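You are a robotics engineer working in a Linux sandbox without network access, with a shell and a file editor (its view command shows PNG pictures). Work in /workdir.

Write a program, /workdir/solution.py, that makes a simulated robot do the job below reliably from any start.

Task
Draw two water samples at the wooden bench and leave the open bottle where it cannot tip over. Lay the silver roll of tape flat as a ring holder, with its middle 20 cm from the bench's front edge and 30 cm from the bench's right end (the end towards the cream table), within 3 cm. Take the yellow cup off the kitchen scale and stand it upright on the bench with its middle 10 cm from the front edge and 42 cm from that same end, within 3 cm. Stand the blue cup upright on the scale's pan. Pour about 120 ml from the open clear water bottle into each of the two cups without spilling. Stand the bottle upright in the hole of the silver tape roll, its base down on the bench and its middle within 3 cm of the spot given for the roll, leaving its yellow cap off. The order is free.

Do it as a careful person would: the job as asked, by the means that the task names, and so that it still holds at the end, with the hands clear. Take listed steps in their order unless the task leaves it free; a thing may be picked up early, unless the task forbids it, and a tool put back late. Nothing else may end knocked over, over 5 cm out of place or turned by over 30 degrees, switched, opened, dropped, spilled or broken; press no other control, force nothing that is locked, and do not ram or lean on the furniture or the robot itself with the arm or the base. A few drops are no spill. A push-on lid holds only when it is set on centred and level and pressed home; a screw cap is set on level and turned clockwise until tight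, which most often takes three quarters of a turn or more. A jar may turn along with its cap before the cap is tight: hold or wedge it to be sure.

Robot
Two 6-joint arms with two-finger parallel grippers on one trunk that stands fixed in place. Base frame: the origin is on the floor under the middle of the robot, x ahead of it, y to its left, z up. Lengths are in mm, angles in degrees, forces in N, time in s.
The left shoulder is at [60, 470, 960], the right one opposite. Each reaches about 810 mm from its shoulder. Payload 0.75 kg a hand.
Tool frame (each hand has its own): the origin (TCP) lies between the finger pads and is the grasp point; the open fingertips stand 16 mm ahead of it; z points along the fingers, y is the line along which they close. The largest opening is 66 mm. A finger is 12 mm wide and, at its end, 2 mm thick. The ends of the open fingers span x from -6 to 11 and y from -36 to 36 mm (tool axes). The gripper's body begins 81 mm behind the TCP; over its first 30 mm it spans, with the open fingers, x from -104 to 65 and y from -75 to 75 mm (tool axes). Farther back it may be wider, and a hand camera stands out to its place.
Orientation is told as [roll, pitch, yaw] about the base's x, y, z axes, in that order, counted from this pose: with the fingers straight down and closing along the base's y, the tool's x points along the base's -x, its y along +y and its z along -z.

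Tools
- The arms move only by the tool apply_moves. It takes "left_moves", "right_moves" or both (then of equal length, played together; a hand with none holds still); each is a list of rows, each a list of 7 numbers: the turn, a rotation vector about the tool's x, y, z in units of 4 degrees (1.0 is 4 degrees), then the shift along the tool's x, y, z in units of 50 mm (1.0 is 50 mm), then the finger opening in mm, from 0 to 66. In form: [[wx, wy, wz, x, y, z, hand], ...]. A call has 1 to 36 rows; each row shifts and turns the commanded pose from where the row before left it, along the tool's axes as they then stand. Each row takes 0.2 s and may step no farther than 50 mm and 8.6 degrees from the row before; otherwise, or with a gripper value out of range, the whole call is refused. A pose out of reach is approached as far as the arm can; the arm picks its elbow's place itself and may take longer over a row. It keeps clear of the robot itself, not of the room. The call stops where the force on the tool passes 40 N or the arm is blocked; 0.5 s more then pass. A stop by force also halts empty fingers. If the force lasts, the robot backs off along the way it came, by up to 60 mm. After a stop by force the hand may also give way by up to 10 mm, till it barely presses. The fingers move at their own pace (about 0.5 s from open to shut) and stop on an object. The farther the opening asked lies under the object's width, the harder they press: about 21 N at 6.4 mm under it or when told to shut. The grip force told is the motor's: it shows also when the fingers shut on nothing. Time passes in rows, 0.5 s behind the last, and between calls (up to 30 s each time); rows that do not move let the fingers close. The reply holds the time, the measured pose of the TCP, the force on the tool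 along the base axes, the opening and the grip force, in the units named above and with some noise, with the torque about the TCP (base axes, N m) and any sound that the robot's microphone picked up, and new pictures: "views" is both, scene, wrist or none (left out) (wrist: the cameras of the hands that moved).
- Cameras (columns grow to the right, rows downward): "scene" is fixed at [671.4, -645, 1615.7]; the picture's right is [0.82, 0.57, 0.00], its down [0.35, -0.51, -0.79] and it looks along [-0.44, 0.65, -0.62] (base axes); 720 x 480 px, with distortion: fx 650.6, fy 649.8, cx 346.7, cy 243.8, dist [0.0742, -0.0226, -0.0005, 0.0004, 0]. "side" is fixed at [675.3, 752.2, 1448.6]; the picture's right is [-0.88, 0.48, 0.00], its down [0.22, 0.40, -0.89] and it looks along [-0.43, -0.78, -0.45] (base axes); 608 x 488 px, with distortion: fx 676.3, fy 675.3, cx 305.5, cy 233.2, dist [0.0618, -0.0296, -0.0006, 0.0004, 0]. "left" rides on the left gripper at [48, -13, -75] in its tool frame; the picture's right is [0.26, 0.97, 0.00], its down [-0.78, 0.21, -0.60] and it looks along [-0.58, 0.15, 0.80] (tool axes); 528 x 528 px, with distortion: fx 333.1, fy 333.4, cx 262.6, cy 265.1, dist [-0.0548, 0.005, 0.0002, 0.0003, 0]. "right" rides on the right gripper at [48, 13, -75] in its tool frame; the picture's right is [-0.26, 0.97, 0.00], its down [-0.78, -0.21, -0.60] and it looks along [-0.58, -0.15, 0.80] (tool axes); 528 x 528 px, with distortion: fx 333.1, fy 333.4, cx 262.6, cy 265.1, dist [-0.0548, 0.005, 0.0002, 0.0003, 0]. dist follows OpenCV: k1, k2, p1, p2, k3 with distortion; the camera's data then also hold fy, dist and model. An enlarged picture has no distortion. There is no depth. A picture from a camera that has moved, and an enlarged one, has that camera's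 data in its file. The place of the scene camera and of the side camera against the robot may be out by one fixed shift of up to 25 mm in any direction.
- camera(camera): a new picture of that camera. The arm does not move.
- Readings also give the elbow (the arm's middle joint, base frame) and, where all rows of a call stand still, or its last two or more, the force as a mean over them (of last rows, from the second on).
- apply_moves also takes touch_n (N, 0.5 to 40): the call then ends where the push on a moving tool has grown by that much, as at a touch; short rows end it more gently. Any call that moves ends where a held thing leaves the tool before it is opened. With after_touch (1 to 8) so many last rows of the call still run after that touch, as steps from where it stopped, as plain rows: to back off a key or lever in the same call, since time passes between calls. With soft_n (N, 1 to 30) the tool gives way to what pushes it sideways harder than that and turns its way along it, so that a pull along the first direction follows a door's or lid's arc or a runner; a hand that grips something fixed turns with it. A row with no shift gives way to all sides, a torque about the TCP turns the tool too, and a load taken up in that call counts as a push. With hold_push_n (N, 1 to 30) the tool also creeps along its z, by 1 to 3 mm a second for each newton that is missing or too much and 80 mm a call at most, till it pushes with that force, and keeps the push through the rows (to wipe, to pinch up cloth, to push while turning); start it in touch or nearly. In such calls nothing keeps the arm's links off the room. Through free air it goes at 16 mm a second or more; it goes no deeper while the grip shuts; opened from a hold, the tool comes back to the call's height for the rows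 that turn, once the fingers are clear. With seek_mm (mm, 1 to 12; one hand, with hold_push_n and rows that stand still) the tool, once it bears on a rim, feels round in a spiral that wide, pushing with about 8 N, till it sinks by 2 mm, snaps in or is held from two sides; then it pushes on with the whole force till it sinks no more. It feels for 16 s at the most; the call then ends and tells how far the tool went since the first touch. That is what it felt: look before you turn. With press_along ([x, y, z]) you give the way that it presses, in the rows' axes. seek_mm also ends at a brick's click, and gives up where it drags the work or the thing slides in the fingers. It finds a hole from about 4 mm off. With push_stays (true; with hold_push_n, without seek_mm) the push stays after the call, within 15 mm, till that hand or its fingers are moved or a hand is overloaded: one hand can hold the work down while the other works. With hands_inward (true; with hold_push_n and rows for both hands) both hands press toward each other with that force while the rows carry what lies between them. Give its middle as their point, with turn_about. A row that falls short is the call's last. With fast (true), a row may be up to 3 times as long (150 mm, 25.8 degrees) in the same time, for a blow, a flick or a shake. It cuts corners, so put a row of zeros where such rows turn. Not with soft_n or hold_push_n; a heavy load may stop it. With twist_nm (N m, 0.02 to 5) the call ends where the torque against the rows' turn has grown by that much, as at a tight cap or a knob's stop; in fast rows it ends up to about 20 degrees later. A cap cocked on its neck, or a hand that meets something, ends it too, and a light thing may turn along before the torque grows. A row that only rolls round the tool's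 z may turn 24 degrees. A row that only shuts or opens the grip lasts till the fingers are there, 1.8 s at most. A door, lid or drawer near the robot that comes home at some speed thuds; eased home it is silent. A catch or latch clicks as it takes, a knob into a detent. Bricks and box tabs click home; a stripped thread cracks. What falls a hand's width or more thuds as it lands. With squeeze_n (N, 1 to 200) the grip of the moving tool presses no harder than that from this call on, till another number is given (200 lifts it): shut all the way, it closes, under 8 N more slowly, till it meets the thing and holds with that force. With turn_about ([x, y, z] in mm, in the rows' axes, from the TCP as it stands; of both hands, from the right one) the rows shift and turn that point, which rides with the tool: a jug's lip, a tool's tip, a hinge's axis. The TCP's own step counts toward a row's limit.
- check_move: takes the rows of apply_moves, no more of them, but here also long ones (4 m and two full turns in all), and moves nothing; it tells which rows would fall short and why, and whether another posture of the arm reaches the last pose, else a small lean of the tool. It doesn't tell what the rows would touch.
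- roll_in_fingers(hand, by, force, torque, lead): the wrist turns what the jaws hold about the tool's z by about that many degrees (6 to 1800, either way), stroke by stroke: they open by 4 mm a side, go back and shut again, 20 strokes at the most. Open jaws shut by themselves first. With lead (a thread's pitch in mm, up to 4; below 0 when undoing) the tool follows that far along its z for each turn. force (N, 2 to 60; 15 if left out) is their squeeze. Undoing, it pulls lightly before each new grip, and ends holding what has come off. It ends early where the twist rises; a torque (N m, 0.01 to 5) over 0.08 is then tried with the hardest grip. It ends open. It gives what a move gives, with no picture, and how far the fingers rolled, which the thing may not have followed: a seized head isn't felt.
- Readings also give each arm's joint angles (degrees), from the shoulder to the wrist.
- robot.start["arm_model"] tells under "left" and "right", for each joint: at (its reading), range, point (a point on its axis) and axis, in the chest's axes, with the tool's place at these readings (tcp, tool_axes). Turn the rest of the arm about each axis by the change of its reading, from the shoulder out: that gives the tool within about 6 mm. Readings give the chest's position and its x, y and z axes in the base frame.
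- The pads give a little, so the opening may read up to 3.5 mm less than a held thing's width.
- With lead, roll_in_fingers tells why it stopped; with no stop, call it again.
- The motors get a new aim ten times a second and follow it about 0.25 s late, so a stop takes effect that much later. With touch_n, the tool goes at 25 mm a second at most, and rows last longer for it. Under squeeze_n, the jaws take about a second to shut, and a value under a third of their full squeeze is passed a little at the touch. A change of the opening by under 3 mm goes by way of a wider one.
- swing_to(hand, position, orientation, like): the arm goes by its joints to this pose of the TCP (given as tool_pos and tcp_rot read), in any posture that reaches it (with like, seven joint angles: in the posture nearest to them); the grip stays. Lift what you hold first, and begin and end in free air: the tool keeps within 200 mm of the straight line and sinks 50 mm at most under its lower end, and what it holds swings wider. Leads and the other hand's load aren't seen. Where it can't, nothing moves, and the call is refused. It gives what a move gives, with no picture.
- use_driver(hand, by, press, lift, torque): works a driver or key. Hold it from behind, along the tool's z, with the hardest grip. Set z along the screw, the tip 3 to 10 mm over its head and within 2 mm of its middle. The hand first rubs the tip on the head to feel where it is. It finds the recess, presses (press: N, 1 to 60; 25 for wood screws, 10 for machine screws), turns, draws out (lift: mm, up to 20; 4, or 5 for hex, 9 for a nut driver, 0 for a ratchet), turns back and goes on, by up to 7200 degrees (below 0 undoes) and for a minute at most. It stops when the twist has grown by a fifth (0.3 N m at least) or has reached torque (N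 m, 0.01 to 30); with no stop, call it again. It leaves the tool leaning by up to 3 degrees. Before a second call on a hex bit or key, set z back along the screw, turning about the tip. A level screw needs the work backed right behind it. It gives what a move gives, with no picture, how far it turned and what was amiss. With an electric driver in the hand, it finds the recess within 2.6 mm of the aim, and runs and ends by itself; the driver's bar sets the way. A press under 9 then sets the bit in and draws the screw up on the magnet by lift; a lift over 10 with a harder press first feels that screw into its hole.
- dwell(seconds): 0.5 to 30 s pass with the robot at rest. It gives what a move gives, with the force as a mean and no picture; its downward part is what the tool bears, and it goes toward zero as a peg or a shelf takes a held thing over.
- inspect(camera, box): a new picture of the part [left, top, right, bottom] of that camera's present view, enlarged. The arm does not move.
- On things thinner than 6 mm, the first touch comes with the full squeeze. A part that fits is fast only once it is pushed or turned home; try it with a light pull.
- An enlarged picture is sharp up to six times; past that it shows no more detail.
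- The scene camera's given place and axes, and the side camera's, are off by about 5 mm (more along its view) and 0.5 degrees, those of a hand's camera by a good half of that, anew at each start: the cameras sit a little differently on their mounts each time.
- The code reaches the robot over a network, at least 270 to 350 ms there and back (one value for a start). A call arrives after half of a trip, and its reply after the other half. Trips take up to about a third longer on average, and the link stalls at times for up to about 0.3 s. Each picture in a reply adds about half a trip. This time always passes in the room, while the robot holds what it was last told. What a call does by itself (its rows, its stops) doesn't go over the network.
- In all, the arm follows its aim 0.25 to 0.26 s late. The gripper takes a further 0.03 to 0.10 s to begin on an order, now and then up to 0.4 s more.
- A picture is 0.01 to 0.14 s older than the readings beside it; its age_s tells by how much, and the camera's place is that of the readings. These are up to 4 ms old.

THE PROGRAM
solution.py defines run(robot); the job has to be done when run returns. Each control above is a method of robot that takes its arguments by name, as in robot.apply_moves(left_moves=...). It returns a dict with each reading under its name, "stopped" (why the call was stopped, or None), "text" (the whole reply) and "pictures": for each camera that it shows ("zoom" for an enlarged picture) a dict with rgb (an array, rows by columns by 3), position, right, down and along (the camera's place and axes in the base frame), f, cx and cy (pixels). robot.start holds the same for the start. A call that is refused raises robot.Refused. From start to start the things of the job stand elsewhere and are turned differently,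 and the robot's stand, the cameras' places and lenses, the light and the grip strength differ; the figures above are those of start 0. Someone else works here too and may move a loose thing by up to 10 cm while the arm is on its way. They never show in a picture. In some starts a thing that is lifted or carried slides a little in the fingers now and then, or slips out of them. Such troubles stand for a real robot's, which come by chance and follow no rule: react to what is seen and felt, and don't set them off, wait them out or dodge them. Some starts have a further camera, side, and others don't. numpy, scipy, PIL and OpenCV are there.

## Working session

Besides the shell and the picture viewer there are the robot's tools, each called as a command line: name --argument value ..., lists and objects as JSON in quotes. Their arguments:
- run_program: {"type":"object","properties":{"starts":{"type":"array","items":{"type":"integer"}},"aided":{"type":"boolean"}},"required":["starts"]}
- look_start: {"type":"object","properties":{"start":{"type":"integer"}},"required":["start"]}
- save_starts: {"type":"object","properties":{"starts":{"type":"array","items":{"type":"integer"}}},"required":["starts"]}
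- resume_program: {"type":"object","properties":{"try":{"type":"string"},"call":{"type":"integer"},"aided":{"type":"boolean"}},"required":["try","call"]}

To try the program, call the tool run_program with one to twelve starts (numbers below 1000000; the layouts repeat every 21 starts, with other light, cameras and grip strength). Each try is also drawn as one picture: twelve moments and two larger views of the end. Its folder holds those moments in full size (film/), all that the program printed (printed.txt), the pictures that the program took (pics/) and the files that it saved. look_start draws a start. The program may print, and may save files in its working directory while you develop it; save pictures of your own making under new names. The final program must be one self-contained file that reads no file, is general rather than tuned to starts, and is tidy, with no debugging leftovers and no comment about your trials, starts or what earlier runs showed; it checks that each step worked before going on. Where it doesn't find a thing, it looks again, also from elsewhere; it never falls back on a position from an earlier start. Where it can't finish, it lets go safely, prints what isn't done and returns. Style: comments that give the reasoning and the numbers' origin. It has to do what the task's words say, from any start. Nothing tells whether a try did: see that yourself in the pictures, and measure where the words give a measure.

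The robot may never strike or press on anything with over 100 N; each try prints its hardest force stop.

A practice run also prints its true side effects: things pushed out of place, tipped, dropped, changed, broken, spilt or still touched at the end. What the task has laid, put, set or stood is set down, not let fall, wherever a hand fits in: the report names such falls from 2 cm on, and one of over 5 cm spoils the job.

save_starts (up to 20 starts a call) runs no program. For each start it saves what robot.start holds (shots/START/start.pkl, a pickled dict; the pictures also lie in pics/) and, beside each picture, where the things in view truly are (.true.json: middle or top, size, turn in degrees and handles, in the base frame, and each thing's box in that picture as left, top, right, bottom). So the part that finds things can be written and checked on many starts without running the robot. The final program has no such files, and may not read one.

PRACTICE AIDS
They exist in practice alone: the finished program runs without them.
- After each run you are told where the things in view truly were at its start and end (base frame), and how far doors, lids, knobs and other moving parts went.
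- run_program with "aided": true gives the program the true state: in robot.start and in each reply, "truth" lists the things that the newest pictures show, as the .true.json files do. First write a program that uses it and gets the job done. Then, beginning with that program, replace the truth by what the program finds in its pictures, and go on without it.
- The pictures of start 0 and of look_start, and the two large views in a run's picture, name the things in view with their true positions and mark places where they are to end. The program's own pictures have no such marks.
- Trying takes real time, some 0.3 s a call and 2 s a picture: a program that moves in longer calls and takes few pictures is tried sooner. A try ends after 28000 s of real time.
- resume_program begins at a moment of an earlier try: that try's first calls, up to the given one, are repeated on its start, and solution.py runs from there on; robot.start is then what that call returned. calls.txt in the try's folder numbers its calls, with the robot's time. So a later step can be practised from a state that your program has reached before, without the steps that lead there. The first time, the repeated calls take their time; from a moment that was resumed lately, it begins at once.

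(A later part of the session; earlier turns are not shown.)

```bash
cd /workdir/dev; ls; wc -l p*.py; cat p1_geom.py
```

```text
a.txt
b.txt
bench_survey.py
build.py
cal1.pkl
cal1.py
cal2.py
cal3.pkl
cal3.py
cal4.py
cam0.py
crops.pkl
dbg.py
e1.py
e2.py
e3.py
e4.py
e5.py
e6.py
e7.py
e8.py
ed.py
fing.py
gb
grab
grab.py
grab_b.py
lib0.py
lreplay.py
m.png
mk.sh
mock.py
mont.py
o_00.png
o_01.png
o_02.png
o_03.png
o_04.png
o_05.png
o_06.png
o_07.png
o_08.png
o_09.png
o_10.png
o_11.png
o_12.png
o_13.png
o_14.png
o_15.png
o_16.png
o_17.png
o_18.png
o_19.png
o_20.png
o_21.png
o_22.png
o_23.png
o_24.png
o_pre2_00.png
o_pre2_01.png
o_pre2_02.png
o_pre2_03.png
o_pre2_04.png
o_pre2_05.png
o_pre2_06.png
o_pre2_07.png
o_pre2_08.png
o_pre2_09.png
o_pre2_10.png
o_pre2_11.png
o_pre2_12.png
o_pre2_13.png
o_pre2_14.png
o_pre2_15.png
o_pre2_16.png
o_pre2_17.png
o_pre2_18.png
o_pre2_19.png
o_pre2_20.png
o_pre2_21.png
o_pre2_22.png
o_pre2_23.png
o_pre2_24.png
o_pre5_00.png
o_pre5_01.png
o_pre5_02.png
o_pre5_03.png
o_pre5_04.png
o_pre5_05.png
o_pre5_06.png
o_pre5_07.png
o_pre5_08.png
o_pre5_09.png
o_pre5_10.png
o_pre5_11.png
o_pre5_12.png
o_pre5_13.png
o_pre5_14.png
o_pre5_15.png
o_pre5_16.png
o_pre5_17.png
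o_pre5_18.png
o_pre5_19.png
o_pre5_20.png
o_pre5_21.png
o_pre5_22.png
o_pre5_23.png
o_pre5_24.png
o_r2_18.png
o_r2_19.png
o_r2_20.png
o_r4_18.png
o_r4_19.png
o_r4_20.png
o_r5_18.png
o_r5_19.png
o_r5_20.png
o_scene.png
o_side.png
o_x0.png
o_x1.png
o_x2.png
o_x3.png
o_x4.png
o_x5.png
o_x6.png
o_x7.png
o_x8.png
old020
p1_geom.py
p2_vision.py
p3_world.py
p4_arm.py
p5_eyes.py
p6_job.py
p7_job.py
probe_cal.py
probe_cross.py
replay.py
rp
scene_a.png
scene_b.png
snap.py
solution_016.py
stat.py
t1.py
t2.py
t3.py
t_fit.py
t_hold.py
t_init.py
t_lag.py
t_lag2.py
t_lag3.py
t_lag4.py
t_lag5.py
t_lag6.py
t_ocr.py
t_ocr2.py
t_ocr3.py
t_ocr4.py
t_prof.py
t_seat.py
t_sw.py
t_x.py
tab.py
tail.py
v1.py
w19_2.pkl
w19_5.pkl
   220 p1_geom.py
   305 p2_vision.py
   405 p3_world.py
   279 p4_arm.py
    76 p5_eyes.py
   313 p6_job.py
   313 p7_job.py
    67 probe_cal.py
    38 probe_cross.py
  2016 total
"""Draw two water samples and stand the open bottle in the tape roll.

The right hand moves the tape roll and handles the bottle; the left hand moves the cups and
watches the pouring. Each cup is filled while it stands on the kitchen scale, so that the
display tells how much went in. All places come from outlines fitted to the pictures; the same
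fit calibrates the cameras and the arms' joints as the work goes on.

Units: mm, degrees, grams, seconds. A pose is a pair (position, matrix of axes as columns).
"""
import contextlib
import copy
import functools
import itertools
import math

import cv2
import numpy as np
from scipy.spatial.transform import Rotation

# ---------------------------------------------------------------------------------------------
# The job, from the task's words. Spots are (from the front edge, from the right end).
# ---------------------------------------------------------------------------------------------
TAPE_SPOT = (200.0, 300.0)
YELLOW_SPOT = (100.0, 420.0)
SAMPLE = 120.0

# ---------------------------------------------------------------------------------------------
# Sizes of the things, measured in pictures. Heights count from a thing's own foot.
# ---------------------------------------------------------------------------------------------
BENCH_Z = 900.0
CUP_FOOT_R, CUP_RIM_R, CUP_INNER_R, CUP_H = 28.4, 36.2, 34.5, 99.5
CUP_TAPER = math.degrees(math.atan2(CUP_RIM_R - CUP_FOOT_R, CUP_H))
TAPE_R, TAPE_HOLE_R, TAPE_H = 57.4, 38.0, 48.3
TAPE_CORE_R = 40.7                      # where the silver meets the brown cardboard core
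BOTTLE_R, BOTTLE_H = 32.3, 213.0
LABEL_FOOT, LABEL_TOP = 62.9, 111.6     # the label's green band and its thin green line
RING_R, RING_H = 14.0, 199.0            # the yellow ring that the cap left on the neck
LIP_R = 11.0
SCALE_HALF, SCALE_H = (110.0, 85.0), 18.0
PAN_MIDDLE = (18.0, 0.0)                # these three in the scale's axes, from its middle
DISPLAY_MIDDLE, DISPLAY_HALF = (-86.4, 0.0), (12.1, 30.0)
TARE_MIDDLE, TARE_R = (-86.4, -55.0), 9.3

# What each thing fills, as stacked cylinders (radius, bottom, top).
SOLIDS = {
    "tape": [(TAPE_R, 0, TAPE_H)],
    "yellow": [(32.5, 0, 50), (CUP_RIM_R, 50, CUP_H)],
    "blue": [(32.5, 0, 50), (CUP_RIM_R, 50, CUP_H)],
    "bottle": [(BOTTLE_R, 0, 152), (27, 152, 168), (22, 168, 182), (17, 182, BOTTLE_H)],
}
LOOSE = tuple(SOLIDS)

# Balls (x, y, z, radius in the tool's axes) that cover the gripper as described and as seen in
# the fixed cameras. A finger's y counts from its pad, the hand camera's toward its own side.
OPEN = 66.0
FINGER_BALLS = np.array([(3, 1, 13, 5), (2, 5, 0, 9), (0, 10, -20, 15), (-3, 15, -42, 20),
                         (-3, 17, -62, 22.0)])
BODY_BALLS = np.array([(0, -52, -88, 28), (0, 0, -88, 30), (0, 52, -88, 28), (-48, 0, -110, 30),
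                       (-78, 0, -110, 30), (0, 0, -125, 38), (0, 0, -165, 38.0)])
HAND_CAMERA_R, LINK_R = 20.0, 38.0

# ---------------------------------------------------------------------------------------------
# Geometry
# ---------------------------------------------------------------------------------------------
UP = np.array([0.0, 0.0, 1.0])
FINGERS_DOWN = np.diag([-1.0, 1.0, -1.0])   # the tool's axes at roll = pitch = yaw = 0


class Mishap(Exception):
    """A hand lost a thing, missed it or was stopped: the step is worth another try."""

    def __init__(self, hand, words):
        super().__init__(words)
        self.hand = hand


class Trouble(Exception):
    """A step can't be done."""


def best_of(options):
    """The (rating, ...) tuple with the highest rating."""
    return max(options, key=lambda option: option[0])


def norm(v):
    return np.linalg.norm(v, axis=-1)


def unit(v):
    return v / np.maximum(norm(v), 1e-9)[..., None]


def ramp(x, low, high):
    """0 at low, 1 at high, linear between."""
    return np.clip((x - low) / (high - low), 0, 1)


def wrap(angle):
    return (angle + 180) % 360 - 180


def turn(vector):
    """The rotation matrix of a rotation vector in degrees."""
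    return cv2.Rodrigues(np.radians(np.asarray(vector, float)))[0]


def turn_between(before, after):
    """The rotation vector, in base axes, that takes one set of axes to another."""
    return Rotation.from_matrix(after @ before.T).as_rotvec(degrees=True)


def about_y(angle):
    c, s = math.cos(math.radians(angle)), math.sin(math.radians(angle))
    return np.array([[c, 0, s], [0, 1, 0], [-s, 0, c]])


def about_z(angle):
    c, s = math.cos(math.radians(angle)), math.sin(math.radians(angle))
    return np.array([[c, -s, 0], [s, c, 0], [0, 0, 1]])


def heading(v):
    return math.degrees(math.atan2(v[1], v[0]))


def level(angle):
    """The horizontal unit vector of a heading."""
    return about_z(angle)[:, 0]


def lean(axes):
    """How far a thing's axis is from upright."""
    return math.degrees(math.acos(np.clip(axes[2, 2], -1, 1)))


def aim(yaw, down, roll=0.0):
    """Tool axes with the fingers pointing along yaw, so many degrees below the horizon."""
    return about_z(yaw) @ about_y(90 + down) @ about_z(roll)


def compose(a, b):
    return a[0] + a[1] @ b[0], a[1] @ b[1]


def invert(a):
    return -a[1].T @ a[0], a[1].T


def nudge(pose, twist):
    """A pose shifted by twist[:3] and turned about its own origin by twist[3:]."""
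    return pose[0] + twist[:3], turn(twist[3:]) @ pose[1]


def shifted(pose, by):
    return pose[0] + by, pose[1]


def between(a, b, share):
    return a[0] + (b[0] - a[0]) * share, turn(turn_between(a[1], b[1]) * share) @ a[1]


class Linkage:
    """One arm's kinematics: waist, shoulder, elbow and a three-joint wrist."""

    JOINTS = [0, 1, 3, 4, 5, 6]     # the readings list seven angles; the third never moves

    def __init__(self, start, hand):
        model = start["arm_model"][hand]
        point, at = np.array(model["point"]), np.array(model["at"])
        upper = point[3] - point[1]
        self.shoulder = point[1] + np.array(start["chest position"])
        self.upper, self.fore = norm(upper), norm(point[5] - point[3])
        self.hand = norm(np.array(model["tcp"]) - point[5])
        self.crank = math.degrees(math.atan2(upper[0], upper[2])) - at[1]
        mirror = math.copysign(1, model["axis"][0][2])
        self.sign = np.array([mirror, 1, 1, mirror, 1, mirror])
        self.limits = np.array(model["range"])[self.JOINTS]

    def forward(self, joints):
        """The tool's pose, and a point and the axis of each joint."""
        q = joints * self.sign
        waist = about_z(q[0])
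        elbow = self.shoulder + waist @ about_y(q[1] + self.crank)[:, 2] * self.upper
        fore = waist @ about_y(q[1] + q[2]) @ about_z(q[3])
        wrist = elbow + fore[:, 2] * self.fore
        tool = fore @ about_y(q[4]) @ about_z(q[5])
        points = np.array([self.shoulder, self.shoulder, elbow, wrist, wrist, wrist])
        axes = np.array([UP, waist[:, 1], waist[:, 1], fore[:, 2], fore[:, 1], tool[:, 2]])
        return (wrist + tool[:, 2] * self.hand, tool), points, axes * self.sign[:, None]

    def torque(self, joints, load, own_weight=True):
        """The torque on each joint, in N m, from a load at the TCP and from the arm's links."""
        (place, tool), points, axes = self.forward(joints)
        masses = [(load, place, 6)]     # grams, where, and how many joints bear it
        if own_weight:
            masses += [(800, points[2], 2), (700, points[3], 3), (800, place - 110 * tool[:, 2], 6)]
        return sum((np.cross(at - points, -9.81e-6 * grams * UP) * axes).sum(1)
                   * (np.arange(6) < count) for grams, at, count in masses)

    def inverse(self, pose, near):
        """Joint angles for a pose, elbow up and forearm rolled near this; None if out of reach."""
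        wrist = pose[0] - pose[1][:, 2] * self.hand - self.shoulder
        a, b, c = self.upper, self.fore, norm(wrist)
        if not 0.3 * a < c < a + b:
            return None
        waist = heading(wrist)
        rise = math.degrees(math.atan2(math.hypot(wrist[0], wrist[1]), wrist[2])
                            - math.acos((a * a + c * c - b * b) / (2 * a * c)))
        bend = 180 - math.degrees(math.acos((a * a + b * b - c * c) / (2 * a * b)))
        rest = (about_z(waist) @ about_y(rise + bend)).T @ pose[1]
        roll = heading(rest[:, 2])
        if abs(wrap(roll - near * self.sign[3])) > 90:
            roll = wrap(roll + 180)
        rest = about_z(-roll) @ rest
        pitch = math.degrees(math.atan2(rest[0, 2], rest[2, 2]))
        spin = math.degrees(math.atan2(rest[1, 0], rest[1, 1]))
        return self.sign * [waist, rise - self.crank, bend + self.crank, roll, pitch, spin]
```

```bash
cd /workdir/dev; cat p2_vision.py
```

```text
# ---------------------------------------------------------------------------------------------
# Pictures and outlines
# ---------------------------------------------------------------------------------------------
# Every camera's colours are scaled so that the bench's wood comes out as this; the colour
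# limits in likeness() lie between the wood's colour and each thing's after that scaling.
WOOD = np.array([205.0, 175.0, 135.0])

# Edges of one open finger in the tool's axes (the other is its mirror image), fitted to the
# hand cameras' pictures: across the tip, along the inner face and along the outer ridge.
FINGER_EDGES = np.array([[(5.4, 33.0, 16.8), (1.9, 32.9, 16.7)],
                         [(-3.4, 33.5, 10.4), (-21.4, 38.4, -40.2)],
                         [(9.4, 37.0, 12.6), (16.3, 50.8, -21.2)]])


def likeness(colour, rgb):
    """How much pixels look like a named colour, from 0 to 1."""
    r, g, b = rgb[..., 0], rgb[..., 1], rgb[..., 2]

    def over(p, q):
        return (p - q) / (p + q + 12)   # the 12 keeps the grain of dark pixels from counting

    light = (r + g + b) / 3
    if colour == "blue":
        return ramp(over(b, r), 0.12, 0.30)
    if colour == "yellow":
        return ramp(over(np.minimum(r, g), b), 0.27, 0.47) * ramp(over(r, g), -0.02, 0.03)
    if colour == "ring":                # thin, so its yellow is blurred with what lies behind
        return ramp(over(np.minimum(r, g), b), 0.10, 0.55) * ramp(over(r, g), -0.02, 0.03)
    if colour == "green":
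        return ramp(over(g, r), -0.02, 0.20) * ramp(over(g, b), 0.0, 0.08)
    if colour == "deep green":
        return ramp(over(g, r), 0.05, 0.13) * ramp(over(g, b), 0.0, 0.08)
    if colour == "display":
        return ramp(over(g, r), 0.0, 0.035) * ramp(over(g, b), 0.02, 0.05) * ramp(light, 70, 100)
    if colour == "silver":
        return ramp(over(r, b), 0.15, 0.09) * ramp(over(r, b), -0.2, -0.1) * ramp(light, 55, 85)
    if colour == "wood":
        return ramp(over(r, b), 0.11, 0.16) * ramp(over(r, g), 0.02, 0.05) * ramp(light, 65, 100)
    return ramp(np.maximum(r, b), 125, 75) * ramp(abs(over(r, b)), 0.3, 0.2)    # black


class Picture:
    """A picture with its lens and colour balance; the camera's pose is the World's business."""

    def __init__(self, camera, data, balance):
        self.camera = camera
        self.focal = np.array([data["f"], data.get("fy", data["f"])])
        self.centre = np.array([data["cx"], data["cy"]])
        self.dist = np.array(data.get("dist", np.zeros(5)), float)
        self.size = np.array(data["rgb"].shape[1::-1])
        self.rgb = cv2.GaussianBlur(data["rgb"] * np.float32(balance), (0, 0), 0.7)
        self.maps = {}

    def project(self, eye, points):
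        local = (points - eye[0]) @ eye[1]
        flat = np.clip(local[..., :2] / np.maximum(local[..., 2:], 1), -3, 3)
        x, y = flat[..., 0], flat[..., 1]
        k1, k2, p1, p2, k3 = self.dist
        r2 = np.minimum(x * x + y * y, 2)   # the lens model folds back far outside the picture
        bulge = 1 + r2 * (k1 + r2 * (k2 + r2 * k3))
        return self.centre + self.focal * np.stack(
            [x * bulge + 2 * p1 * x * y + p2 * (r2 + 2 * x * x),
             y * bulge + p1 * (r2 + 2 * y * y) + 2 * p2 * x * y], -1)

    def contains(self, pixels, margin=4):
        return ((pixels > margin) & (pixels < self.size - 1 - margin)).all(-1)

    def sample(self, pixels, image=None):
        image = self.rgb if image is None else image
        grid = np.ascontiguousarray(pixels, np.float32).reshape(-1, pixels.shape[-2], 2)
        values = cv2.remap(image, grid, None, cv2.INTER_LINEAR, borderMode=cv2.BORDER_REPLICATE)
        return values.reshape(pixels.shape[:-1] + image.shape[2:])

    def agreement(self, mark, pixels, normals, reach):
        """How well a mark fits at these pixels when it may be up to reach pixels off (0 to 1)."""
        key = mark.colour, round(reach)
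        if key not in self.maps:
            self.maps[key] = cv2.GaussianBlur(likeness(mark.colour, self.rgb), (0, 0), key[1] / 2)

        def value(steps):
            return self.sample(pixels + steps * reach * normals, self.maps[key])

        if mark.is_line:
            fit = np.clip(4 * (value(0) - np.maximum(value(1.7), value(-1.7))), -0.3, 1)
        else:
            fit = value(-1) - value(1)
        return fit * self.contains(pixels)

    def trace(self, mark, pixels, normals, reach):
        """Seek a mark along its normals: how many of them out it lies, and where it was found."""
        steps = np.arange(-reach - 5, reach + 5.1, 0.5)
        rows = np.arange(len(pixels))[:, None]
        line = pixels[:, None] + normals[:, None] * steps[:, None]
        across = (normals[:, ::-1] * [1, -1])[:, None]
        profile = sum(self.sample(line + k * across) for k in (-1, 0, 1)) / 3
        peak = norm(np.roll(profile, -1, 1) - np.roll(profile, 1, 1))
        # Where glare washes the colour out, any edge will do, except for the black robot's.
        black = likeness("black", profile) * (not mark.close)
        response = (0.45 * ramp(peak, 0, 9) + peak / 1000) * (
            np.maximum(np.roll(black, 5, 1), np.roll(black, -5, 1)) < 0.7)
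        if mark.is_line:
            peak = likeness(mark.colour, profile)
            response = 2.5 * (peak - np.maximum(np.roll(peak, 9, 1), np.roll(peak, -9, 1)))
        elif mark.colour:
            like = likeness(mark.colour, profile)
            step = sum(np.roll(like, k, 1) - np.roll(like, -k, 1) for k in (1, 3, 5)) / 3
            response = step if mark.close else np.maximum(response * (step > -0.1), step)
        nearness = np.where(abs(steps) <= reach, 1 - 0.4 * (steps / reach) ** 2, 0)
        best = ((response + 0.01) * nearness).argmax(1)[:, None].clip(10, len(steps) - 11)
        found = response[rows, best][:, 0] > 0.4
        # The colour tells which edge it is; the steepest change tells exactly where it lies.
        window = np.arange(-4, 5)
        best += window[(peak[rows, best + window] * (1 - window ** 2 / 50)).argmax(1)][:, None]
        weight = peak[rows, best + window]
        weight = np.maximum(weight - 0.6 * weight.max(1, keepdims=True), 0) + 1e-9
        offsets = (weight * steps[best + window]).sum(1) / weight.sum(1)
        return offsets, found & self.contains(pixels + normals * offsets[:, None])


class Mark:
    """Points on a stretch of outline, each with a point further along and one on the inside.

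    An edge has the colour on its inside only; a line is a thin stripe of the colour.
    slack is how far, in mm, the real outline may be from this simple shape. A close mark is so
    near the camera that its colour is sure and that the fingers can only be behind it.
    """

    def __init__(self, colour, points, onward, inside, is_line=False, slack=0.3, valid=True,
                 close=False):
        self.colour, self.is_line, self.slack, self.close = colour, is_line, slack, close
        self.points, self.onward, self.inside = points, onward, inside
        self.valid = np.broadcast_to(valid, points.shape[:-1])

    def seen_from(self, picture, eye):
        """The points' pixels and their outward normals."""
        pixels = picture.project(eye, self.points)
        normals = unit(picture.project(eye, self.onward) - pixels)[..., ::-1] * [1, -1]
        outward = ((pixels - picture.project(eye, self.inside)) * normals).sum(-1)
        return pixels, normals * np.where(outward < 0, -1, 1)[..., None]


def round_outline(name, pose, eye):
    """The marks of a cup, the roll or the bottle; pose[0] may hold many places at once."""
    foot, axis = pose[0][..., None, :], pose[1][:, 2]
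    height = (eye - foot) @ axis
    away = eye - foot - height[..., None] * axis
    toward = unit(away)
    aside = np.cross(axis, toward)
    spread = np.linspace(-0.92, 0.92, 16)

    def at(angle, r, h):
        """A point of the thing; angle is in radians from the side that faces the camera."""
        angle, r, h = (np.asarray(v, float)[..., None] for v in (angle, r, h))
        return foot + r * (np.cos(angle) * toward + np.sin(angle) * aside) + h * axis

    def arc(colour, angle, r, h, inside, **more):
        return Mark(colour, at(angle, r, h), at(angle + 0.02, r, h), inside, **more)

    def flanks(colour, r0, h0, r1, h1, close=False):
        slope = (r1 - r0) / (h1 - h0)
        graze = np.arccos(np.clip((r0 + slope * (height - h0)) / (norm(away) + 1e-6), -1, 1))
        angle = graze * np.repeat([-1, 1], 8)
        h = np.tile(np.linspace(h0 + 3, h1 - 5, 8), 2)
        r = r0 + slope * (h - h0)
        return graze, Mark(colour, at(angle, r, h), at(angle, r + slope, h + 1), at(0, 0, h),
                           valid=graze > 0.5, close=close)  # it is out of sight from overhead

    if name == "bottle":
        # From close by, the label's far side shows through the water as a paler band along its
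        # foot. From afar, a white date stamp blurs into that edge.
        close = norm(away).max() < 100
        graze, sides = flanks(None, BOTTLE_R, LABEL_FOOT, BOTTLE_R, LABEL_TOP, close)
        near = 0.9 * graze * spread
        return [sides,
                arc("deep green" if close else "green", near, BOTTLE_R, LABEL_FOOT,
                    at(near, BOTTLE_R, LABEL_TOP), slack=0.3 if close else 1.0, close=close),
                arc("green", near, BOTTLE_R, LABEL_TOP, foot, is_line=True),
                arc("ring", 1.6 * spread, RING_R, RING_H, foot, is_line=True, slack=0.6)]
    colour, r0, h0, r1, h1 = (("silver", TAPE_R, 0, TAPE_R, TAPE_H) if name == "tape" else
                              (name, CUP_FOOT_R, 1.4, CUP_RIM_R, CUP_H))
    graze, sides = flanks(colour, r0, h0, r1, h1)
    near, far = graze * spread, np.pi + (np.pi - graze) * spread
    middle = at(0, 0, h1 / 2)
    marks = [sides,
             arc(colour, np.where(height > h0, near, far), r0, h0, middle, slack=0.7,
                 valid=graze > 0.5),
             arc(colour, np.where(height > h1, far, near), r1, h1, middle)]
    if name == "tape":
        circle = np.linspace(0, 2 * np.pi, 24, endpoint=False)
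        marks.append(arc(colour, circle, TAPE_CORE_R, TAPE_H, at(circle, TAPE_R, TAPE_H)))
    else:   # the hand that holds a cup sees little of it but the near rim against its dark inside
        marks.append(arc(None, graze * np.linspace(-0.9, 0.9, 24), CUP_INNER_R, CUP_H, middle,
                         slack=0.7, valid=(graze > 0.5) & (height > h1)
                         & (np.hypot(norm(away), height - h1) < 110)))
    return marks


def straight_mark(colour, pose, edges, count, inward, slack=0.3):
    """A mark along straight edges given in a pose's axes; inward leads to each edge's inside."""
    edges = np.asarray(edges, float)
    along = (edges[:, 1] - edges[:, 0])[:, None]
    points = edges[:, :1] + along * np.linspace(0, 1, count)[:, None]
    return Mark(colour, *(pose[0][..., None, :] + p.reshape(-1, 3) @ pose[1].T for p in (
        points, points + 0.3 * unit(along), points + np.asarray(inward)[:, None])), slack=slack)


def scale_outline(pose):
    def frame(colour, middle, half, corner, count, slack):
        (x, y), (a, b) = middle, half
        edges = [[(x + s * a, y + t * (b - corner), SCALE_H) for t in (-1, 1)] for s in (-1, 1)]
        edges += [[(x + t * (a - corner), y + s * b, SCALE_H) for t in (-1, 1)] for s in (-1, 1)]
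        inward = [(3, 0, 0), (-3, 0, 0), (0, 3, 0), (0, -3, 0)]
        return straight_mark(colour, pose, edges, count, inward, slack)

    spokes = np.array([level(a) for a in range(0, 360, 30)])
    rim = np.r_[TARE_MIDDLE, SCALE_H + 1.5] + TARE_R * spokes
    button = straight_mark("black", pose, np.stack([rim, rim + np.cross(UP, spokes)], 1), 1,
                           -3 * spokes, 0.8)
    return [frame("silver", (0, 0), SCALE_HALF, 22, 6, 3.0), button,
            frame("display", DISPLAY_MIDDLE, DISPLAY_HALF, 4, 6, 0.3)]


def bench_outline(pose, eye):
    """The front edge and the right end, from their corner on.

    From beside the bench its wooden side hides where the top ends, so an edge counts only
    for a camera that is above the top.
    """
    local = (eye - pose[0].reshape(-1, 3).min(0)) @ pose[1]
    edges = [([(0, 20, 0), (0, 760, 0)], (5, 0, 0)), ([(20, 0, 0), (420, 0, 0)], (0, 5, 0))]
    return [straight_mark("wood", pose, [edge], 30, [inward], 2.5)
            for (edge, inward), within in zip(edges, local) if within > 5]


def finger_outline(pose, opening):
    edges = FINGER_EDGES + [0, (opening - 66) / 2, 0]
    inward = np.array([(0, 0, -3), (3, 1, 0), (-3, 0, 0)])
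    return [straight_mark("black", pose, edges * flip, 9, inward * flip, 0.1)
            for flip in ([1, 1, 1], [1, -1, 1])]


def behind(eye, points, pose, solid):
    """Which points a thing hides from an eye."""
    start, ray = (eye - pose[0]) @ pose[1], (points - eye) @ pose[1] + 1e-9
    a, b = (ray[..., :2] ** 2).sum(-1), ray[..., :2] @ start[:2]
    hidden = np.zeros(points.shape[:-1], bool)
    for radius, bottom, top in solid:
        square = b * b - a * (start[:2] @ start[:2] - (radius + 1.5) ** 2)
        root = np.sqrt(np.maximum(square, 0))
        ends = (bottom - start[2]) / ray[..., 2], (top - start[2]) / ray[..., 2]
        enter = np.maximum(np.maximum((-b - root) / a, np.minimum(*ends)), 0)
        leave = np.minimum(np.minimum((-b + root) / a, np.maximum(*ends)), 1)
        hidden |= (square > 0) & (enter < leave)
    return hidden


def behind_balls(eye, points, middles, radii):
    """Which points an arm hides from an eye."""
    rays, offsets = points - eye, middles - eye
    share = np.clip(rays @ offsets.T / (rays ** 2).sum(1)[:, None], 0, 1)
    return (norm(share[..., None] * rays[:, None] - offsets) < radii).any(1)


# The display's digits 0 to 9, each in a cell 0.8 of its height wide, as averaged from pictures.
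DIGITS = """
..###+.. ..+##... ..####+. ..####+. ....##+. .######. ..+###.. +######+ .+####+. ..###+..
.##++##. .####... .##++##. .##++##. ...+##+. .##++++. .+##+##. +++++##+ .##++##. .##++##.
.#+..##. +#.##... +#+..+#+ +++..+#+ ..+#+#+. .##..... .##..++. .....##. +#+..+#+ +#+..##.
+#+..+#+ ...##... .....##+ .....##. ..#++#+. .#++++.. +#+.+... ....+#.. .##..##. +#+..+#+
+#+..+#+ ...##... ....+#+. ...###+. .+#.+#+. +######. +#####+. ...+#+.. .+####+. +##..##+
+#+..+#+ ...##... ...###.. ...+##+. +#+.+#+. .++..##+ +##..##+ ...##... .##++##. .######+
+#+..+#+ ...##... ..##+... .....+#+ ##+++##+ .....+#+ +#+..+#+ ..+#+... +#+..+#+ ..++++#+
.##..##. ...##... .##+.... +#+..+#+ #######+ +++..+#+ .##..+#+ ..+#+... +#+..+#+ .++..##.
.+#++#+. .++##++. +##+++++ .##++##+ ....+#+. .##++##. .+#++##. ..##.... +##++##+ .##++#+.
..+##+.. +######+ +######+ .+####+. ....+#+. .+###+.. ..+###+. ..##.... .+####+. ..###+..
"""


def read_display(picture, eye, scale):
    """The grams that the scale shows; None unless every digit is clear.

    The text is centred, so the number of digits fixes where each one stands: in units of their
    height they are 0.787 apart, and their middle is 0.152 up and 0.628 left of the display's.
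    """
    def pattern(cells):
        return unit(cells - cells.mean(-1, keepdims=True))

    cells = DIGITS.split()
    digits = pattern(np.array([[".+#".index(c) for c in "".join(cells[d::10])] for d in range(10)]))
    shifts = np.array(list(itertools.product(np.arange(-1.2, 1.3, 0.3), repeat=2)))
    grid = np.stack(np.meshgrid(0.475 - np.arange(20) / 20, 0.375 - np.arange(16) / 20,
                                indexing="ij"), -1)
    for count, height in ((3, 14.1), (2, 15.3), (1, 15.3)):
        middles = np.array([(0.152, 0.628 + 0.787 * ((count - 1) / 2 - i)) for i in range(count)])
        flat = (DISPLAY_MIDDLE + shifts[:, None, None, None]
                + height * (middles[:, None, None] + grid))
        points = scale[0] + SCALE_H * UP + flat @ scale[1][:, :2].T
        grey = picture.sample(picture.project(eye, points)).mean(-1)
        ink = -grey.reshape(-1, count, 10, 2, 8, 2).mean((3, 5)).reshape(-1, count, 80)
        match = pattern(ink) @ digits.T
        match = match[match.max(2).sum(1).argmax()]
        worst = match.max(1).min()  # the right digit gives 0.9, a wrong count of digits 0.2
        if worst > 0.55:
            return int("".join(map(str, match.argmax(1)))) if worst > 0.78 else None
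    return None
```

```bash
cd /workdir/dev; cat p3_world.py
```

```text
# ---------------------------------------------------------------------------------------------
# What is where: one Kalman filter over the arms' errors, the cameras' errors and the things
# ---------------------------------------------------------------------------------------------
HANDS = ("left", "right")
JOINT_PLAY = 0.15       # degrees that constant joint offsets leave unexplained
STANDING = np.array([1, 1, 0, 0, 0, 0.0])   # a round thing on a level support has two freedoms
IN_FINGERS = np.array([3, 2, 3, 2, 2.5, 2])     # how a thing may shift as the fingers shut
SLIDING = np.array([2, 0.3, 2, 0.7, 2, 0.3])    # afterward it moves mostly in the pads' plane
ORIGIN = np.zeros(3), np.eye(3)
REACHES = (12, 8, 5, 3, 3)      # how many pixels off an outline is sought, round by round
FAR_REACHES = (30, 20) + REACHES
LIKELY = 0.2            # share of an outline that must match before a place is tried out


def camera_pose(data):
    u, _, v = np.linalg.svd(np.array([data["right"], data["down"], data["along"]], float).T)
    return np.array(data["position"], float), u @ v


def read_pose(reply, hand):
    axes = Rotation.from_euler("xyz", reply[hand + "_tcp_rot"], degrees=True).as_matrix()
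    return np.array(reply[hand + "_tool_pos"], float), axes @ FINGERS_DOWN


class World:
    """The filter's state is a set of named blocks of six numbers, each a small correction."""

    def __init__(self, start):
        self.state, self.cov, self.slot = np.zeros(0), np.zeros((0, 0)), {}
        self.linkage = {hand: Linkage(start, hand) for hand in HANDS}
        self.joints, self.read, self.opening = {}, {}, {}
        self.anchor = {}    # the pose that each block of a camera or a thing corrects
        self.holder = {}    # the hand that a thing is in; its anchor is then in that hand's axes
        self.load = {hand: 0.0 for hand in HANDS}
        self.balance = {}
        for camera, data in start["pictures"].items():
            if camera in HANDS:
                self.anchor[camera] = compose(invert(read_pose(start, camera)), camera_pose(data))
                self.reset(camera, [2.5] * 3 + [0.25] * 3)
                self.reset((camera, "offsets"), [1.5, 2, 2, 3, 2.5, 3])
                self.reset((camera, "play"), [JOINT_PLAY] * 6)
                self.reset((camera, "give"), [0, 0.3, 0.3, 0.7, 0.7, 0.7])  # degrees per N m
                self.reset((camera, "base"), [1.5] * 3 + [0.15] * 3)
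            else:
                self.anchor[camera] = camera_pose(data)
                self.reset(camera, [13] * 3 + [0.4] * 3)
        self.note(start)

    def reset(self, key, spread):
        """Start a block anew, at zero and with this uncertainty."""
        if key not in self.slot:
            self.slot[key] = np.arange(len(self.state), len(self.state) + 6)
            self.state, self.cov = np.pad(self.state, (0, 6)), np.pad(self.cov, (0, 6))
        self.state[self.slot[key]] = 0
        self.cov[self.slot[key]] = self.cov[:, self.slot[key]] = 0
        self.loosen(key, spread)

    def loosen(self, key, spread):
        self.cov[self.slot[key], self.slot[key]] += np.square(spread)

    def doubt(self):
        """Make room for correcting a calibration that has settled on wrong edges."""
        for hand in HANDS:
            self.loosen((hand, "offsets"), [1.0] * 6)
        for name in set(self.poses()) - set(self.holder):
            self.loosen(name, 4 * STANDING)

    def block(self, key):
        return self.state[self.slot[key]]

    def note(self, reply):
        """Take over a reply's readings. The joints' play is forgotten as the arm moves on."""
        for hand in HANDS:
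            joints = np.array(reply[hand + "_joint angles"])[Linkage.JOINTS]
            kept = math.exp(-norm(joints - self.joints.get(hand, joints)) / 40)
            play = self.slot[hand, "play"]
            self.state[play] *= kept
            self.cov[play] *= kept
            self.cov[:, play] *= kept
            self.loosen((hand, "play"), JOINT_PLAY * math.sqrt(1 - kept * kept))
            self.joints[hand], self.read[hand] = joints, read_pose(reply, hand)
            self.opening[hand] = reply[hand + "_opening"]

    # ----- poses -----------------------------------------------------------------------------

    def joint_errors(self, hand, joints):
        """True minus read angles: offsets, play, and the give under the held weight."""
        errors = self.block((hand, "offsets")) + self.block((hand, "play"))
        if self.load[hand]:
            torque = self.linkage[hand].torque(joints, self.load[hand], own_weight=False)
            errors += self.block((hand, "give")) * torque
        return errors

    def base_error(self, hand):
        shoulder = self.linkage[hand].shoulder, np.eye(3)
        return compose(nudge(shoulder, self.block((hand, "base"))), invert(shoulder))

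    def tool(self, hand):
        """Where the tool truly is."""
        forward, joints = self.linkage[hand].forward, self.joints[hand]
        true = forward(joints + self.joint_errors(hand, joints))[0]
        finer = compose(invert(forward(joints)[0]), self.read[hand])  # angles read only to 0.1
        return compose(self.base_error(hand), compose(true, finer))

    def joints_for(self, hand, pose, near):
        """The joint readings at which the tool truly has this pose; None if out of reach."""
        joints = self.linkage[hand].inverse(compose(invert(self.base_error(hand)), pose), near)
        return None if joints is None else joints - self.joint_errors(hand, joints)

    def balls(self, hand, pose=None, opening=None):
        """Middles and radii of balls that cover an arm, now or at another pose of its tool."""
        pose = pose or self.tool(hand)
        finger = FINGER_BALLS + [0, (self.opening[hand] if opening is None else opening) / 2, 0, 0]
        local = np.vstack([finger, finger * [1, -1, 1, 1], BODY_BALLS,
                           np.r_[self.anchor[hand][0] - 5 * UP, HAND_CAMERA_R]])
        linkage = self.linkage[hand]
        joints = linkage.inverse(pose, 0)
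        shoulder, _, elbow, wrist = linkage.forward(
            self.joints[hand] if joints is None else joints)[1][:4]
        links = np.vstack([np.linspace(elbow, shoulder, 4, False), np.linspace(wrist, elbow, 6)])
        return (np.vstack([pose[0] + local[:, :3] @ pose[1].T, links]),
                np.r_[local[:, 3], np.full(len(links), LINK_R)])

    def knows(self, name):
        return name in self.anchor

    def carrier(self, name):
        return name if name in HANDS else self.holder.get(name)

    def local(self, name):
        if name in self.holder:     # it pivots about the pads
            return compose(nudge(ORIGIN, self.block(name)), self.anchor[name])
        return nudge(self.anchor[name], self.block(name))

    def pose(self, name):
        """The pose of a camera or a thing; a thing's origin is the middle of its foot."""
        hand = self.carrier(name)
        return compose(self.tool(hand), self.local(name)) if hand else self.local(name)

    def put(self, name, pose, spread):
        self.holder.pop(name, None)
        self.anchor[name] = pose
        self.reset(name, spread)

    def stand(self, name, place, spread):
        """Note a round thing as standing upright at a place, on the bench or on the scale."""
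        self.put(name, (self.on_support(place), np.eye(3)), STANDING * spread)

    def take(self, name, hand):
        self.put(name, compose(invert(self.tool(hand)), self.pose(name)), IN_FINGERS)
        self.holder[name] = hand

    def on_support(self, places):
        """These places with the height of what lies under them."""
        places = np.array(places, float)
        height = np.full(places.shape[:-1], BENCH_Z)
        if self.knows("scale"):
            middle, axes = self.pose("scale")
            local = (places[..., :2] - middle[:2]) @ axes[:2, :2]
            height += SCALE_H * (abs(local) < SCALE_HALF).all(-1)
        return np.concatenate([places[..., :2], height[..., None]], -1)

    def spot(self, name, local):
        """A place given in the bench's or the scale's own axes."""
        return self.on_support(compose(self.pose(name), (np.r_[local, 0], np.eye(3)))[0])

    def sensitivity(self, pose_of, name):
        """How a pose shifts and turns with each number of the state (6 rows)."""
        hand = self.carrier(name)
        keys = [name] + [(hand, part) for part in ("offsets", "play", "give", "base") if hand]
        before, rows = pose_of(name), np.zeros((6, len(self.state)))
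        for i in np.concatenate([self.slot[key] for key in keys]):
            if self.cov[i, i] > 0:
                self.state[i] += 0.01
                after = pose_of(name)
                self.state[i] -= 0.01
                skew = after[1] @ before[1].T
                spin = np.degrees([skew[2, 1], skew[0, 2], skew[1, 0]])
                rows[:, i] = np.r_[after[0] - before[0], spin] / 0.01
        return rows

    # ----- pictures --------------------------------------------------------------------------

    def picture(self, camera, data):
        """A balanced picture; a camera's balance comes from its first good view of the wood."""
        if camera in HANDS:
            self.read[camera] = compose(camera_pose(data), invert(self.anchor[camera]))
        if camera not in self.balance:
            raw = Picture(camera, data, np.ones(3))
            x, y = np.meshgrid(np.arange(250, 800, 8), np.arange(-500, 500, 8))
            pixels = raw.project(self.pose(camera), np.stack([x, y, 0 * x + BENCH_Z], -1))
            rgb = raw.sample(pixels)[raw.contains(pixels)]
            rgb = rgb[(rgb[:, 0] > 80) & (abs(rgb[:, 0] / (rgb[:, 2] + 1) - 1.52) < 0.35)]
            if len(rgb) < 300:
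                return raw
            self.balance[camera] = WOOD / np.median(rgb, 0)
        return Picture(camera, data, self.balance[camera])

    @staticmethod
    def outline(name, pose, eye):
        if name == "scale":
            return scale_outline(pose)
        return bench_outline(pose, eye) if name == "bench" else round_outline(name, pose, eye)

    def unhidden(self, name, eye, points, poses):
        """Which points of a thing have no other thing in front of them."""
        free = np.ones(points.shape[:-1], bool)
        for other, pose in poses.items():
            if other != name and other in SOLIDS:
                free &= ~behind(eye, points, pose, SOLIDS[other])
        return free

    def poses(self):
        return {name: self.pose(name) for name in LOOSE + ("scale", "bench") if self.knows(name)}

    def aim_camera(self, picture):
        """Search the turns of a camera that is still far off for the one that fits the things."""
        eye, poses = self.pose(picture.camera), self.poses()
        rows = self.sensitivity(self.pose, picture.camera)
        cov = rows @ self.cov @ rows.T
        distance = min([norm(poses[name][0] - eye[0]) for name in LOOSE if name in poses] or [500])
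        doubt = math.sqrt(np.trace(cov[3:, 3:]) / 3
                          + np.trace(cov[:3, :3]) / 3 * math.degrees(1 / distance) ** 2)
        focal = picture.focal[0]
        if math.radians(doubt) * focal < 4:
            return None
        span = math.radians(min(3 * doubt, 10)) * focal
        shifts = np.array(list(itertools.product(np.arange(-span, span, 3), repeat=2)))[:, None]
        best = 8, None      # fewer fitting points than this is chance
        for roll in np.linspace(-2, 2, 7) * math.sqrt(np.trace(cov[3:, 3:]) / 3):
            rolled, score = (eye[0], eye[1] @ about_z(roll)), np.zeros(len(shifts))
            for name in set(LOOSE) & set(poses) - set(self.holder):
                for mark in self.outline(name, poses[name], eye[0]):
                    if mark.colour:
                        pixels, normals = mark.seen_from(picture, rolled)
                        score += picture.agreement(mark, pixels + shifts, normals, 4).sum(1)
            if score.max() > best[0]:
                du, dv = np.degrees(shifts[score.argmax(), 0] / focal)
                best = score.max(), rolled[1] @ turn([dv, -du, 0])
        return None if best[1] is None else (rows[3:], turn_between(eye[1], best[1]))

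    def measure(self, picture, names, reach, sensitivity):
        """Trace the outlines in a picture: per name the offsets, their sensitivity and noise."""
        eye, poses = self.pose(picture.camera), self.poses()
        eye_rows = sensitivity(self.pose, picture.camera)
        arms = [self.balls(hand) for hand in HANDS if hand != picture.camera]
        for name in names:
            if name == "fingers":
                if picture.camera not in HANDS or picture.camera in self.holder.values():
                    continue
                pose, rows = self.tool(picture.camera), sensitivity(self.tool, picture.camera)
                marks = finger_outline(pose, self.opening[picture.camera])
            else:
                pose, rows = poses[name], sensitivity(self.pose, name)
                marks = self.outline(name, pose, eye[0])
            for mark in marks:
                pixels, normals = mark.seen_from(picture, eye)
                shown = picture.contains(pixels) & mark.valid
                if name != "fingers" and shown.any():
                    shown &= self.unhidden(name, eye[0], mark.points, poses)
                    for middles, radii in arms:
                        shown &= ~behind_balls(eye[0], mark.points, middles, radii)
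                if not shown.any():
                    continue
                points, pixels, normals = mark.points[shown], pixels[shown], normals[shown]
                # Near things are traced in steps of more than a pixel, to reach as far in mm.
                grain = np.clip(0.8 * picture.focal[0] / norm(points - eye[0]).mean(), 1, 5)
                offsets, found = picture.trace(mark, pixels, grain * normals, reach)
                covered = likeness("black", picture.sample((pixels - 2 * normals)[None]))[0] > 0.5
                pull = np.stack([((picture.project(eye, points + 0.1 * e) - pixels) * normals)
                                 .sum(1) / 0.1 for e in np.eye(3)], 1)
                slope = (np.c_[pull, np.radians(np.cross(points - pose[0], pull))] @ rows
                         - np.c_[pull, np.radians(np.cross(points - eye[0], pull))] @ eye_rows)
                # Neighbouring points err alike, so each counts for less than its own scatter.
                noise = 1.5 * np.hypot(0.4, mark.slack * norm(pull))
                yield (name, offsets[found], slope[found] / grain, noise[found] / grain,
                       (found | ~covered).sum())

    def solve(self, pictures, names, reaches):
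        """The best state for these pictures, its covariance, and per name (fitting, expected).

        The filter itself is left as it was.
        """
        prior = self.state.copy()
        for rows, wanted in filter(None, map(self.aim_camera, pictures)):
            doubt = rows @ self.cov @ rows.T
            self.state += self.cov @ rows.T @ np.linalg.solve(doubt + 0.01 * np.eye(3), wanted)
            if np.trace(doubt) > 3:     # a degree on each axis: it is in the wrong place as well
                reaches = FAR_REACHES
        cov, sensitivity = self.cov, functools.cache(self.sensitivity)
        tally = {name: np.zeros(2) for name in names}
        for reach in reaches:
            parts = [part for picture in pictures
                     for part in self.measure(picture, names, reach, sensitivity)]
            if not parts:
                break
            offsets, slope, noise = (np.concatenate([p[i] for p in parts]) for i in (1, 2, 3))
            wanted, left = offsets + slope @ (self.state - prior), offsets
            for _ in range(3):      # reweighting: points far from the rest are other edges
                weight = 1 / (noise ** 2 * (1 + (left / np.maximum(noise, reach / 4)) ** 2))
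                info = slope.T @ (slope * weight[:, None])
                cov = self.cov @ np.linalg.inv(np.eye(len(prior)) + info @ self.cov)
                step = cov @ slope.T @ (weight * wanted)
                left = wanted - slope @ step
            self.state = prior + step
            tally = {name: np.zeros(2) for name in names}
            for name, offsets, _, noise, expected in parts:
                tally[name] += (abs(offsets) < 2 * noise).sum(), expected
        best, self.state = self.state, prior
        return best, (cov + cov.T) / 2, tally

    def fit(self, pictures, names=None, reaches=REACHES):
        """Update the filter from pictures. Returns the names seen and those missed in place."""
        names = list(names or self.poses())
        seen, missed = [], []
        while names:
            state, cov, tally = self.solve(pictures, names, reaches)
            share = {name: fitting / expected for name, (fitting, expected) in tally.items()
                     if expected >= 12}
            worst = min(share, key=share.get, default=None)
            if worst is None or share[worst] > 0.5:
                self.state, self.cov = state, cov
                seen = [name for name in share if tally[name][0] >= 16]
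                break
            names.remove(worst)     # it is not where it was, and must not drag the rest along
            missed.append(worst)
        return seen, missed

    def let_slide(self, name, pictures):
        """Allow for a held thing having shifted, starting it at the depth that fits best."""
        start, down = self.anchor[name], -self.local(name)[1][:, 2]

        def fitting(slide):
            self.anchor[name] = shifted(start, slide * down)
            return self.solve(pictures, [name], (12, 6, 3, 3))[2][name][0] - slide / 7

        self.loosen(name, IN_FINGERS)
        self.anchor[name] = shifted(start, max((0, 7, 14, 21), key=fitting) * down)

    def rate(self, name, pictures, places, axes, step):
        """For places a step apart, the share of a thing's outline that the pictures show."""
        poses, scores = self.poses(), []
        for picture in pictures:
            eye = self.pose(picture.camera)
            total, count = np.zeros(len(places)), 1e-9
            for mark in self.outline(name, (places, axes), eye[0]):
                if mark.colour:
                    distance = norm(mark.points - eye[0]).mean()
                    reach = np.clip(0.7 * step * picture.focal[0] / distance, 2.5, 12)
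                    fit = picture.agreement(mark, *mark.seen_from(picture, eye), reach)
                    shown = mark.valid & self.unhidden(name, eye[0], mark.points, poses)
                    total, count = total + (fit * shown).sum(-1), count + mark.valid.sum(-1)
            scores.append(total / count)
        return (np.max(scores, 0) + np.mean(scores, 0)) / 2

    def search(self, name, pictures, middle, span, step, yaws=(0,), height=None):
        """The rating and the pose of the best place within span of a middle."""
        def best_near(middle, span, step, yaw, count):
            x, y = (m + np.arange(-s, s + 0.1, step) for m, s in zip(middle, span * np.ones(2)))
            places = self.on_support(list(itertools.product(x, y)))
            if height is not None:
                places[:, 2] = height
            scores = self.rate(name, pictures, places, about_z(yaw), step)
            for _ in range(count):
                best = scores.argmax()
                yield scores[best], places[best], yaw
                scores[norm(places - places[best]) < 3 * step] = -1

        # The grid is coarse enough to underrate the true place, so the best few are refined.
        peaks = [peak for yaw in yaws for peak in best_near(middle, span, step, yaw, 5)]
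        peaks = sorted(peaks, key=lambda peak: -peak[0])[:5]
        score, place, yaw = best_of([next(best_near(place, step, step / 2, yaw, 1))
                                     for _, place, yaw in peaks])
        return score, (place, about_z(yaw))

    def find(self, name, pictures, span=None):
        """Seek a thing within span of its last place, or wherever the arms could work on it."""
        if name == "bench":
            score, pose = self.search(name, pictures, (270, -500), 160, 8, range(-12, 13, 4))
            spread = [20, 20, 0, 0, 0, 3]
        elif name == "scale":       # the task says that the yellow cup starts on it
            middle = self.pose("scale" if span else "yellow")[0]
            score, pose = self.search(name, pictures, middle, span or 80, 6, range(-90, 91, 6),
                                      BENCH_Z)
            spread = [20, 20, 0, 0, 0, 4]
        elif span:
            score, pose = self.search(name, pictures, self.pose(name)[0], span, 5)
            spread = STANDING * 10
        else:
            height = BENCH_Z + SCALE_H if name == "yellow" and not self.knows("scale") else None
            score, pose = self.search(name, pictures, (450, -50), (260, 400), 6, height=height)
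            spread = STANDING * 40
        if score > LIKELY:
            self.put(name, pose, spread)
        return score > LIKELY

    def locate(self, name, pictures, span=None):
        """Find a thing and fit its outline; if either fails, all is left as it was."""
        before = copy.deepcopy((self.state, self.cov, self.slot, self.anchor, self.holder))
        if self.find(name, pictures, span) and name in self.fit(pictures, [name])[0]:
            return True
        self.state, self.cov, self.slot, self.anchor, self.holder = before
        return False
```

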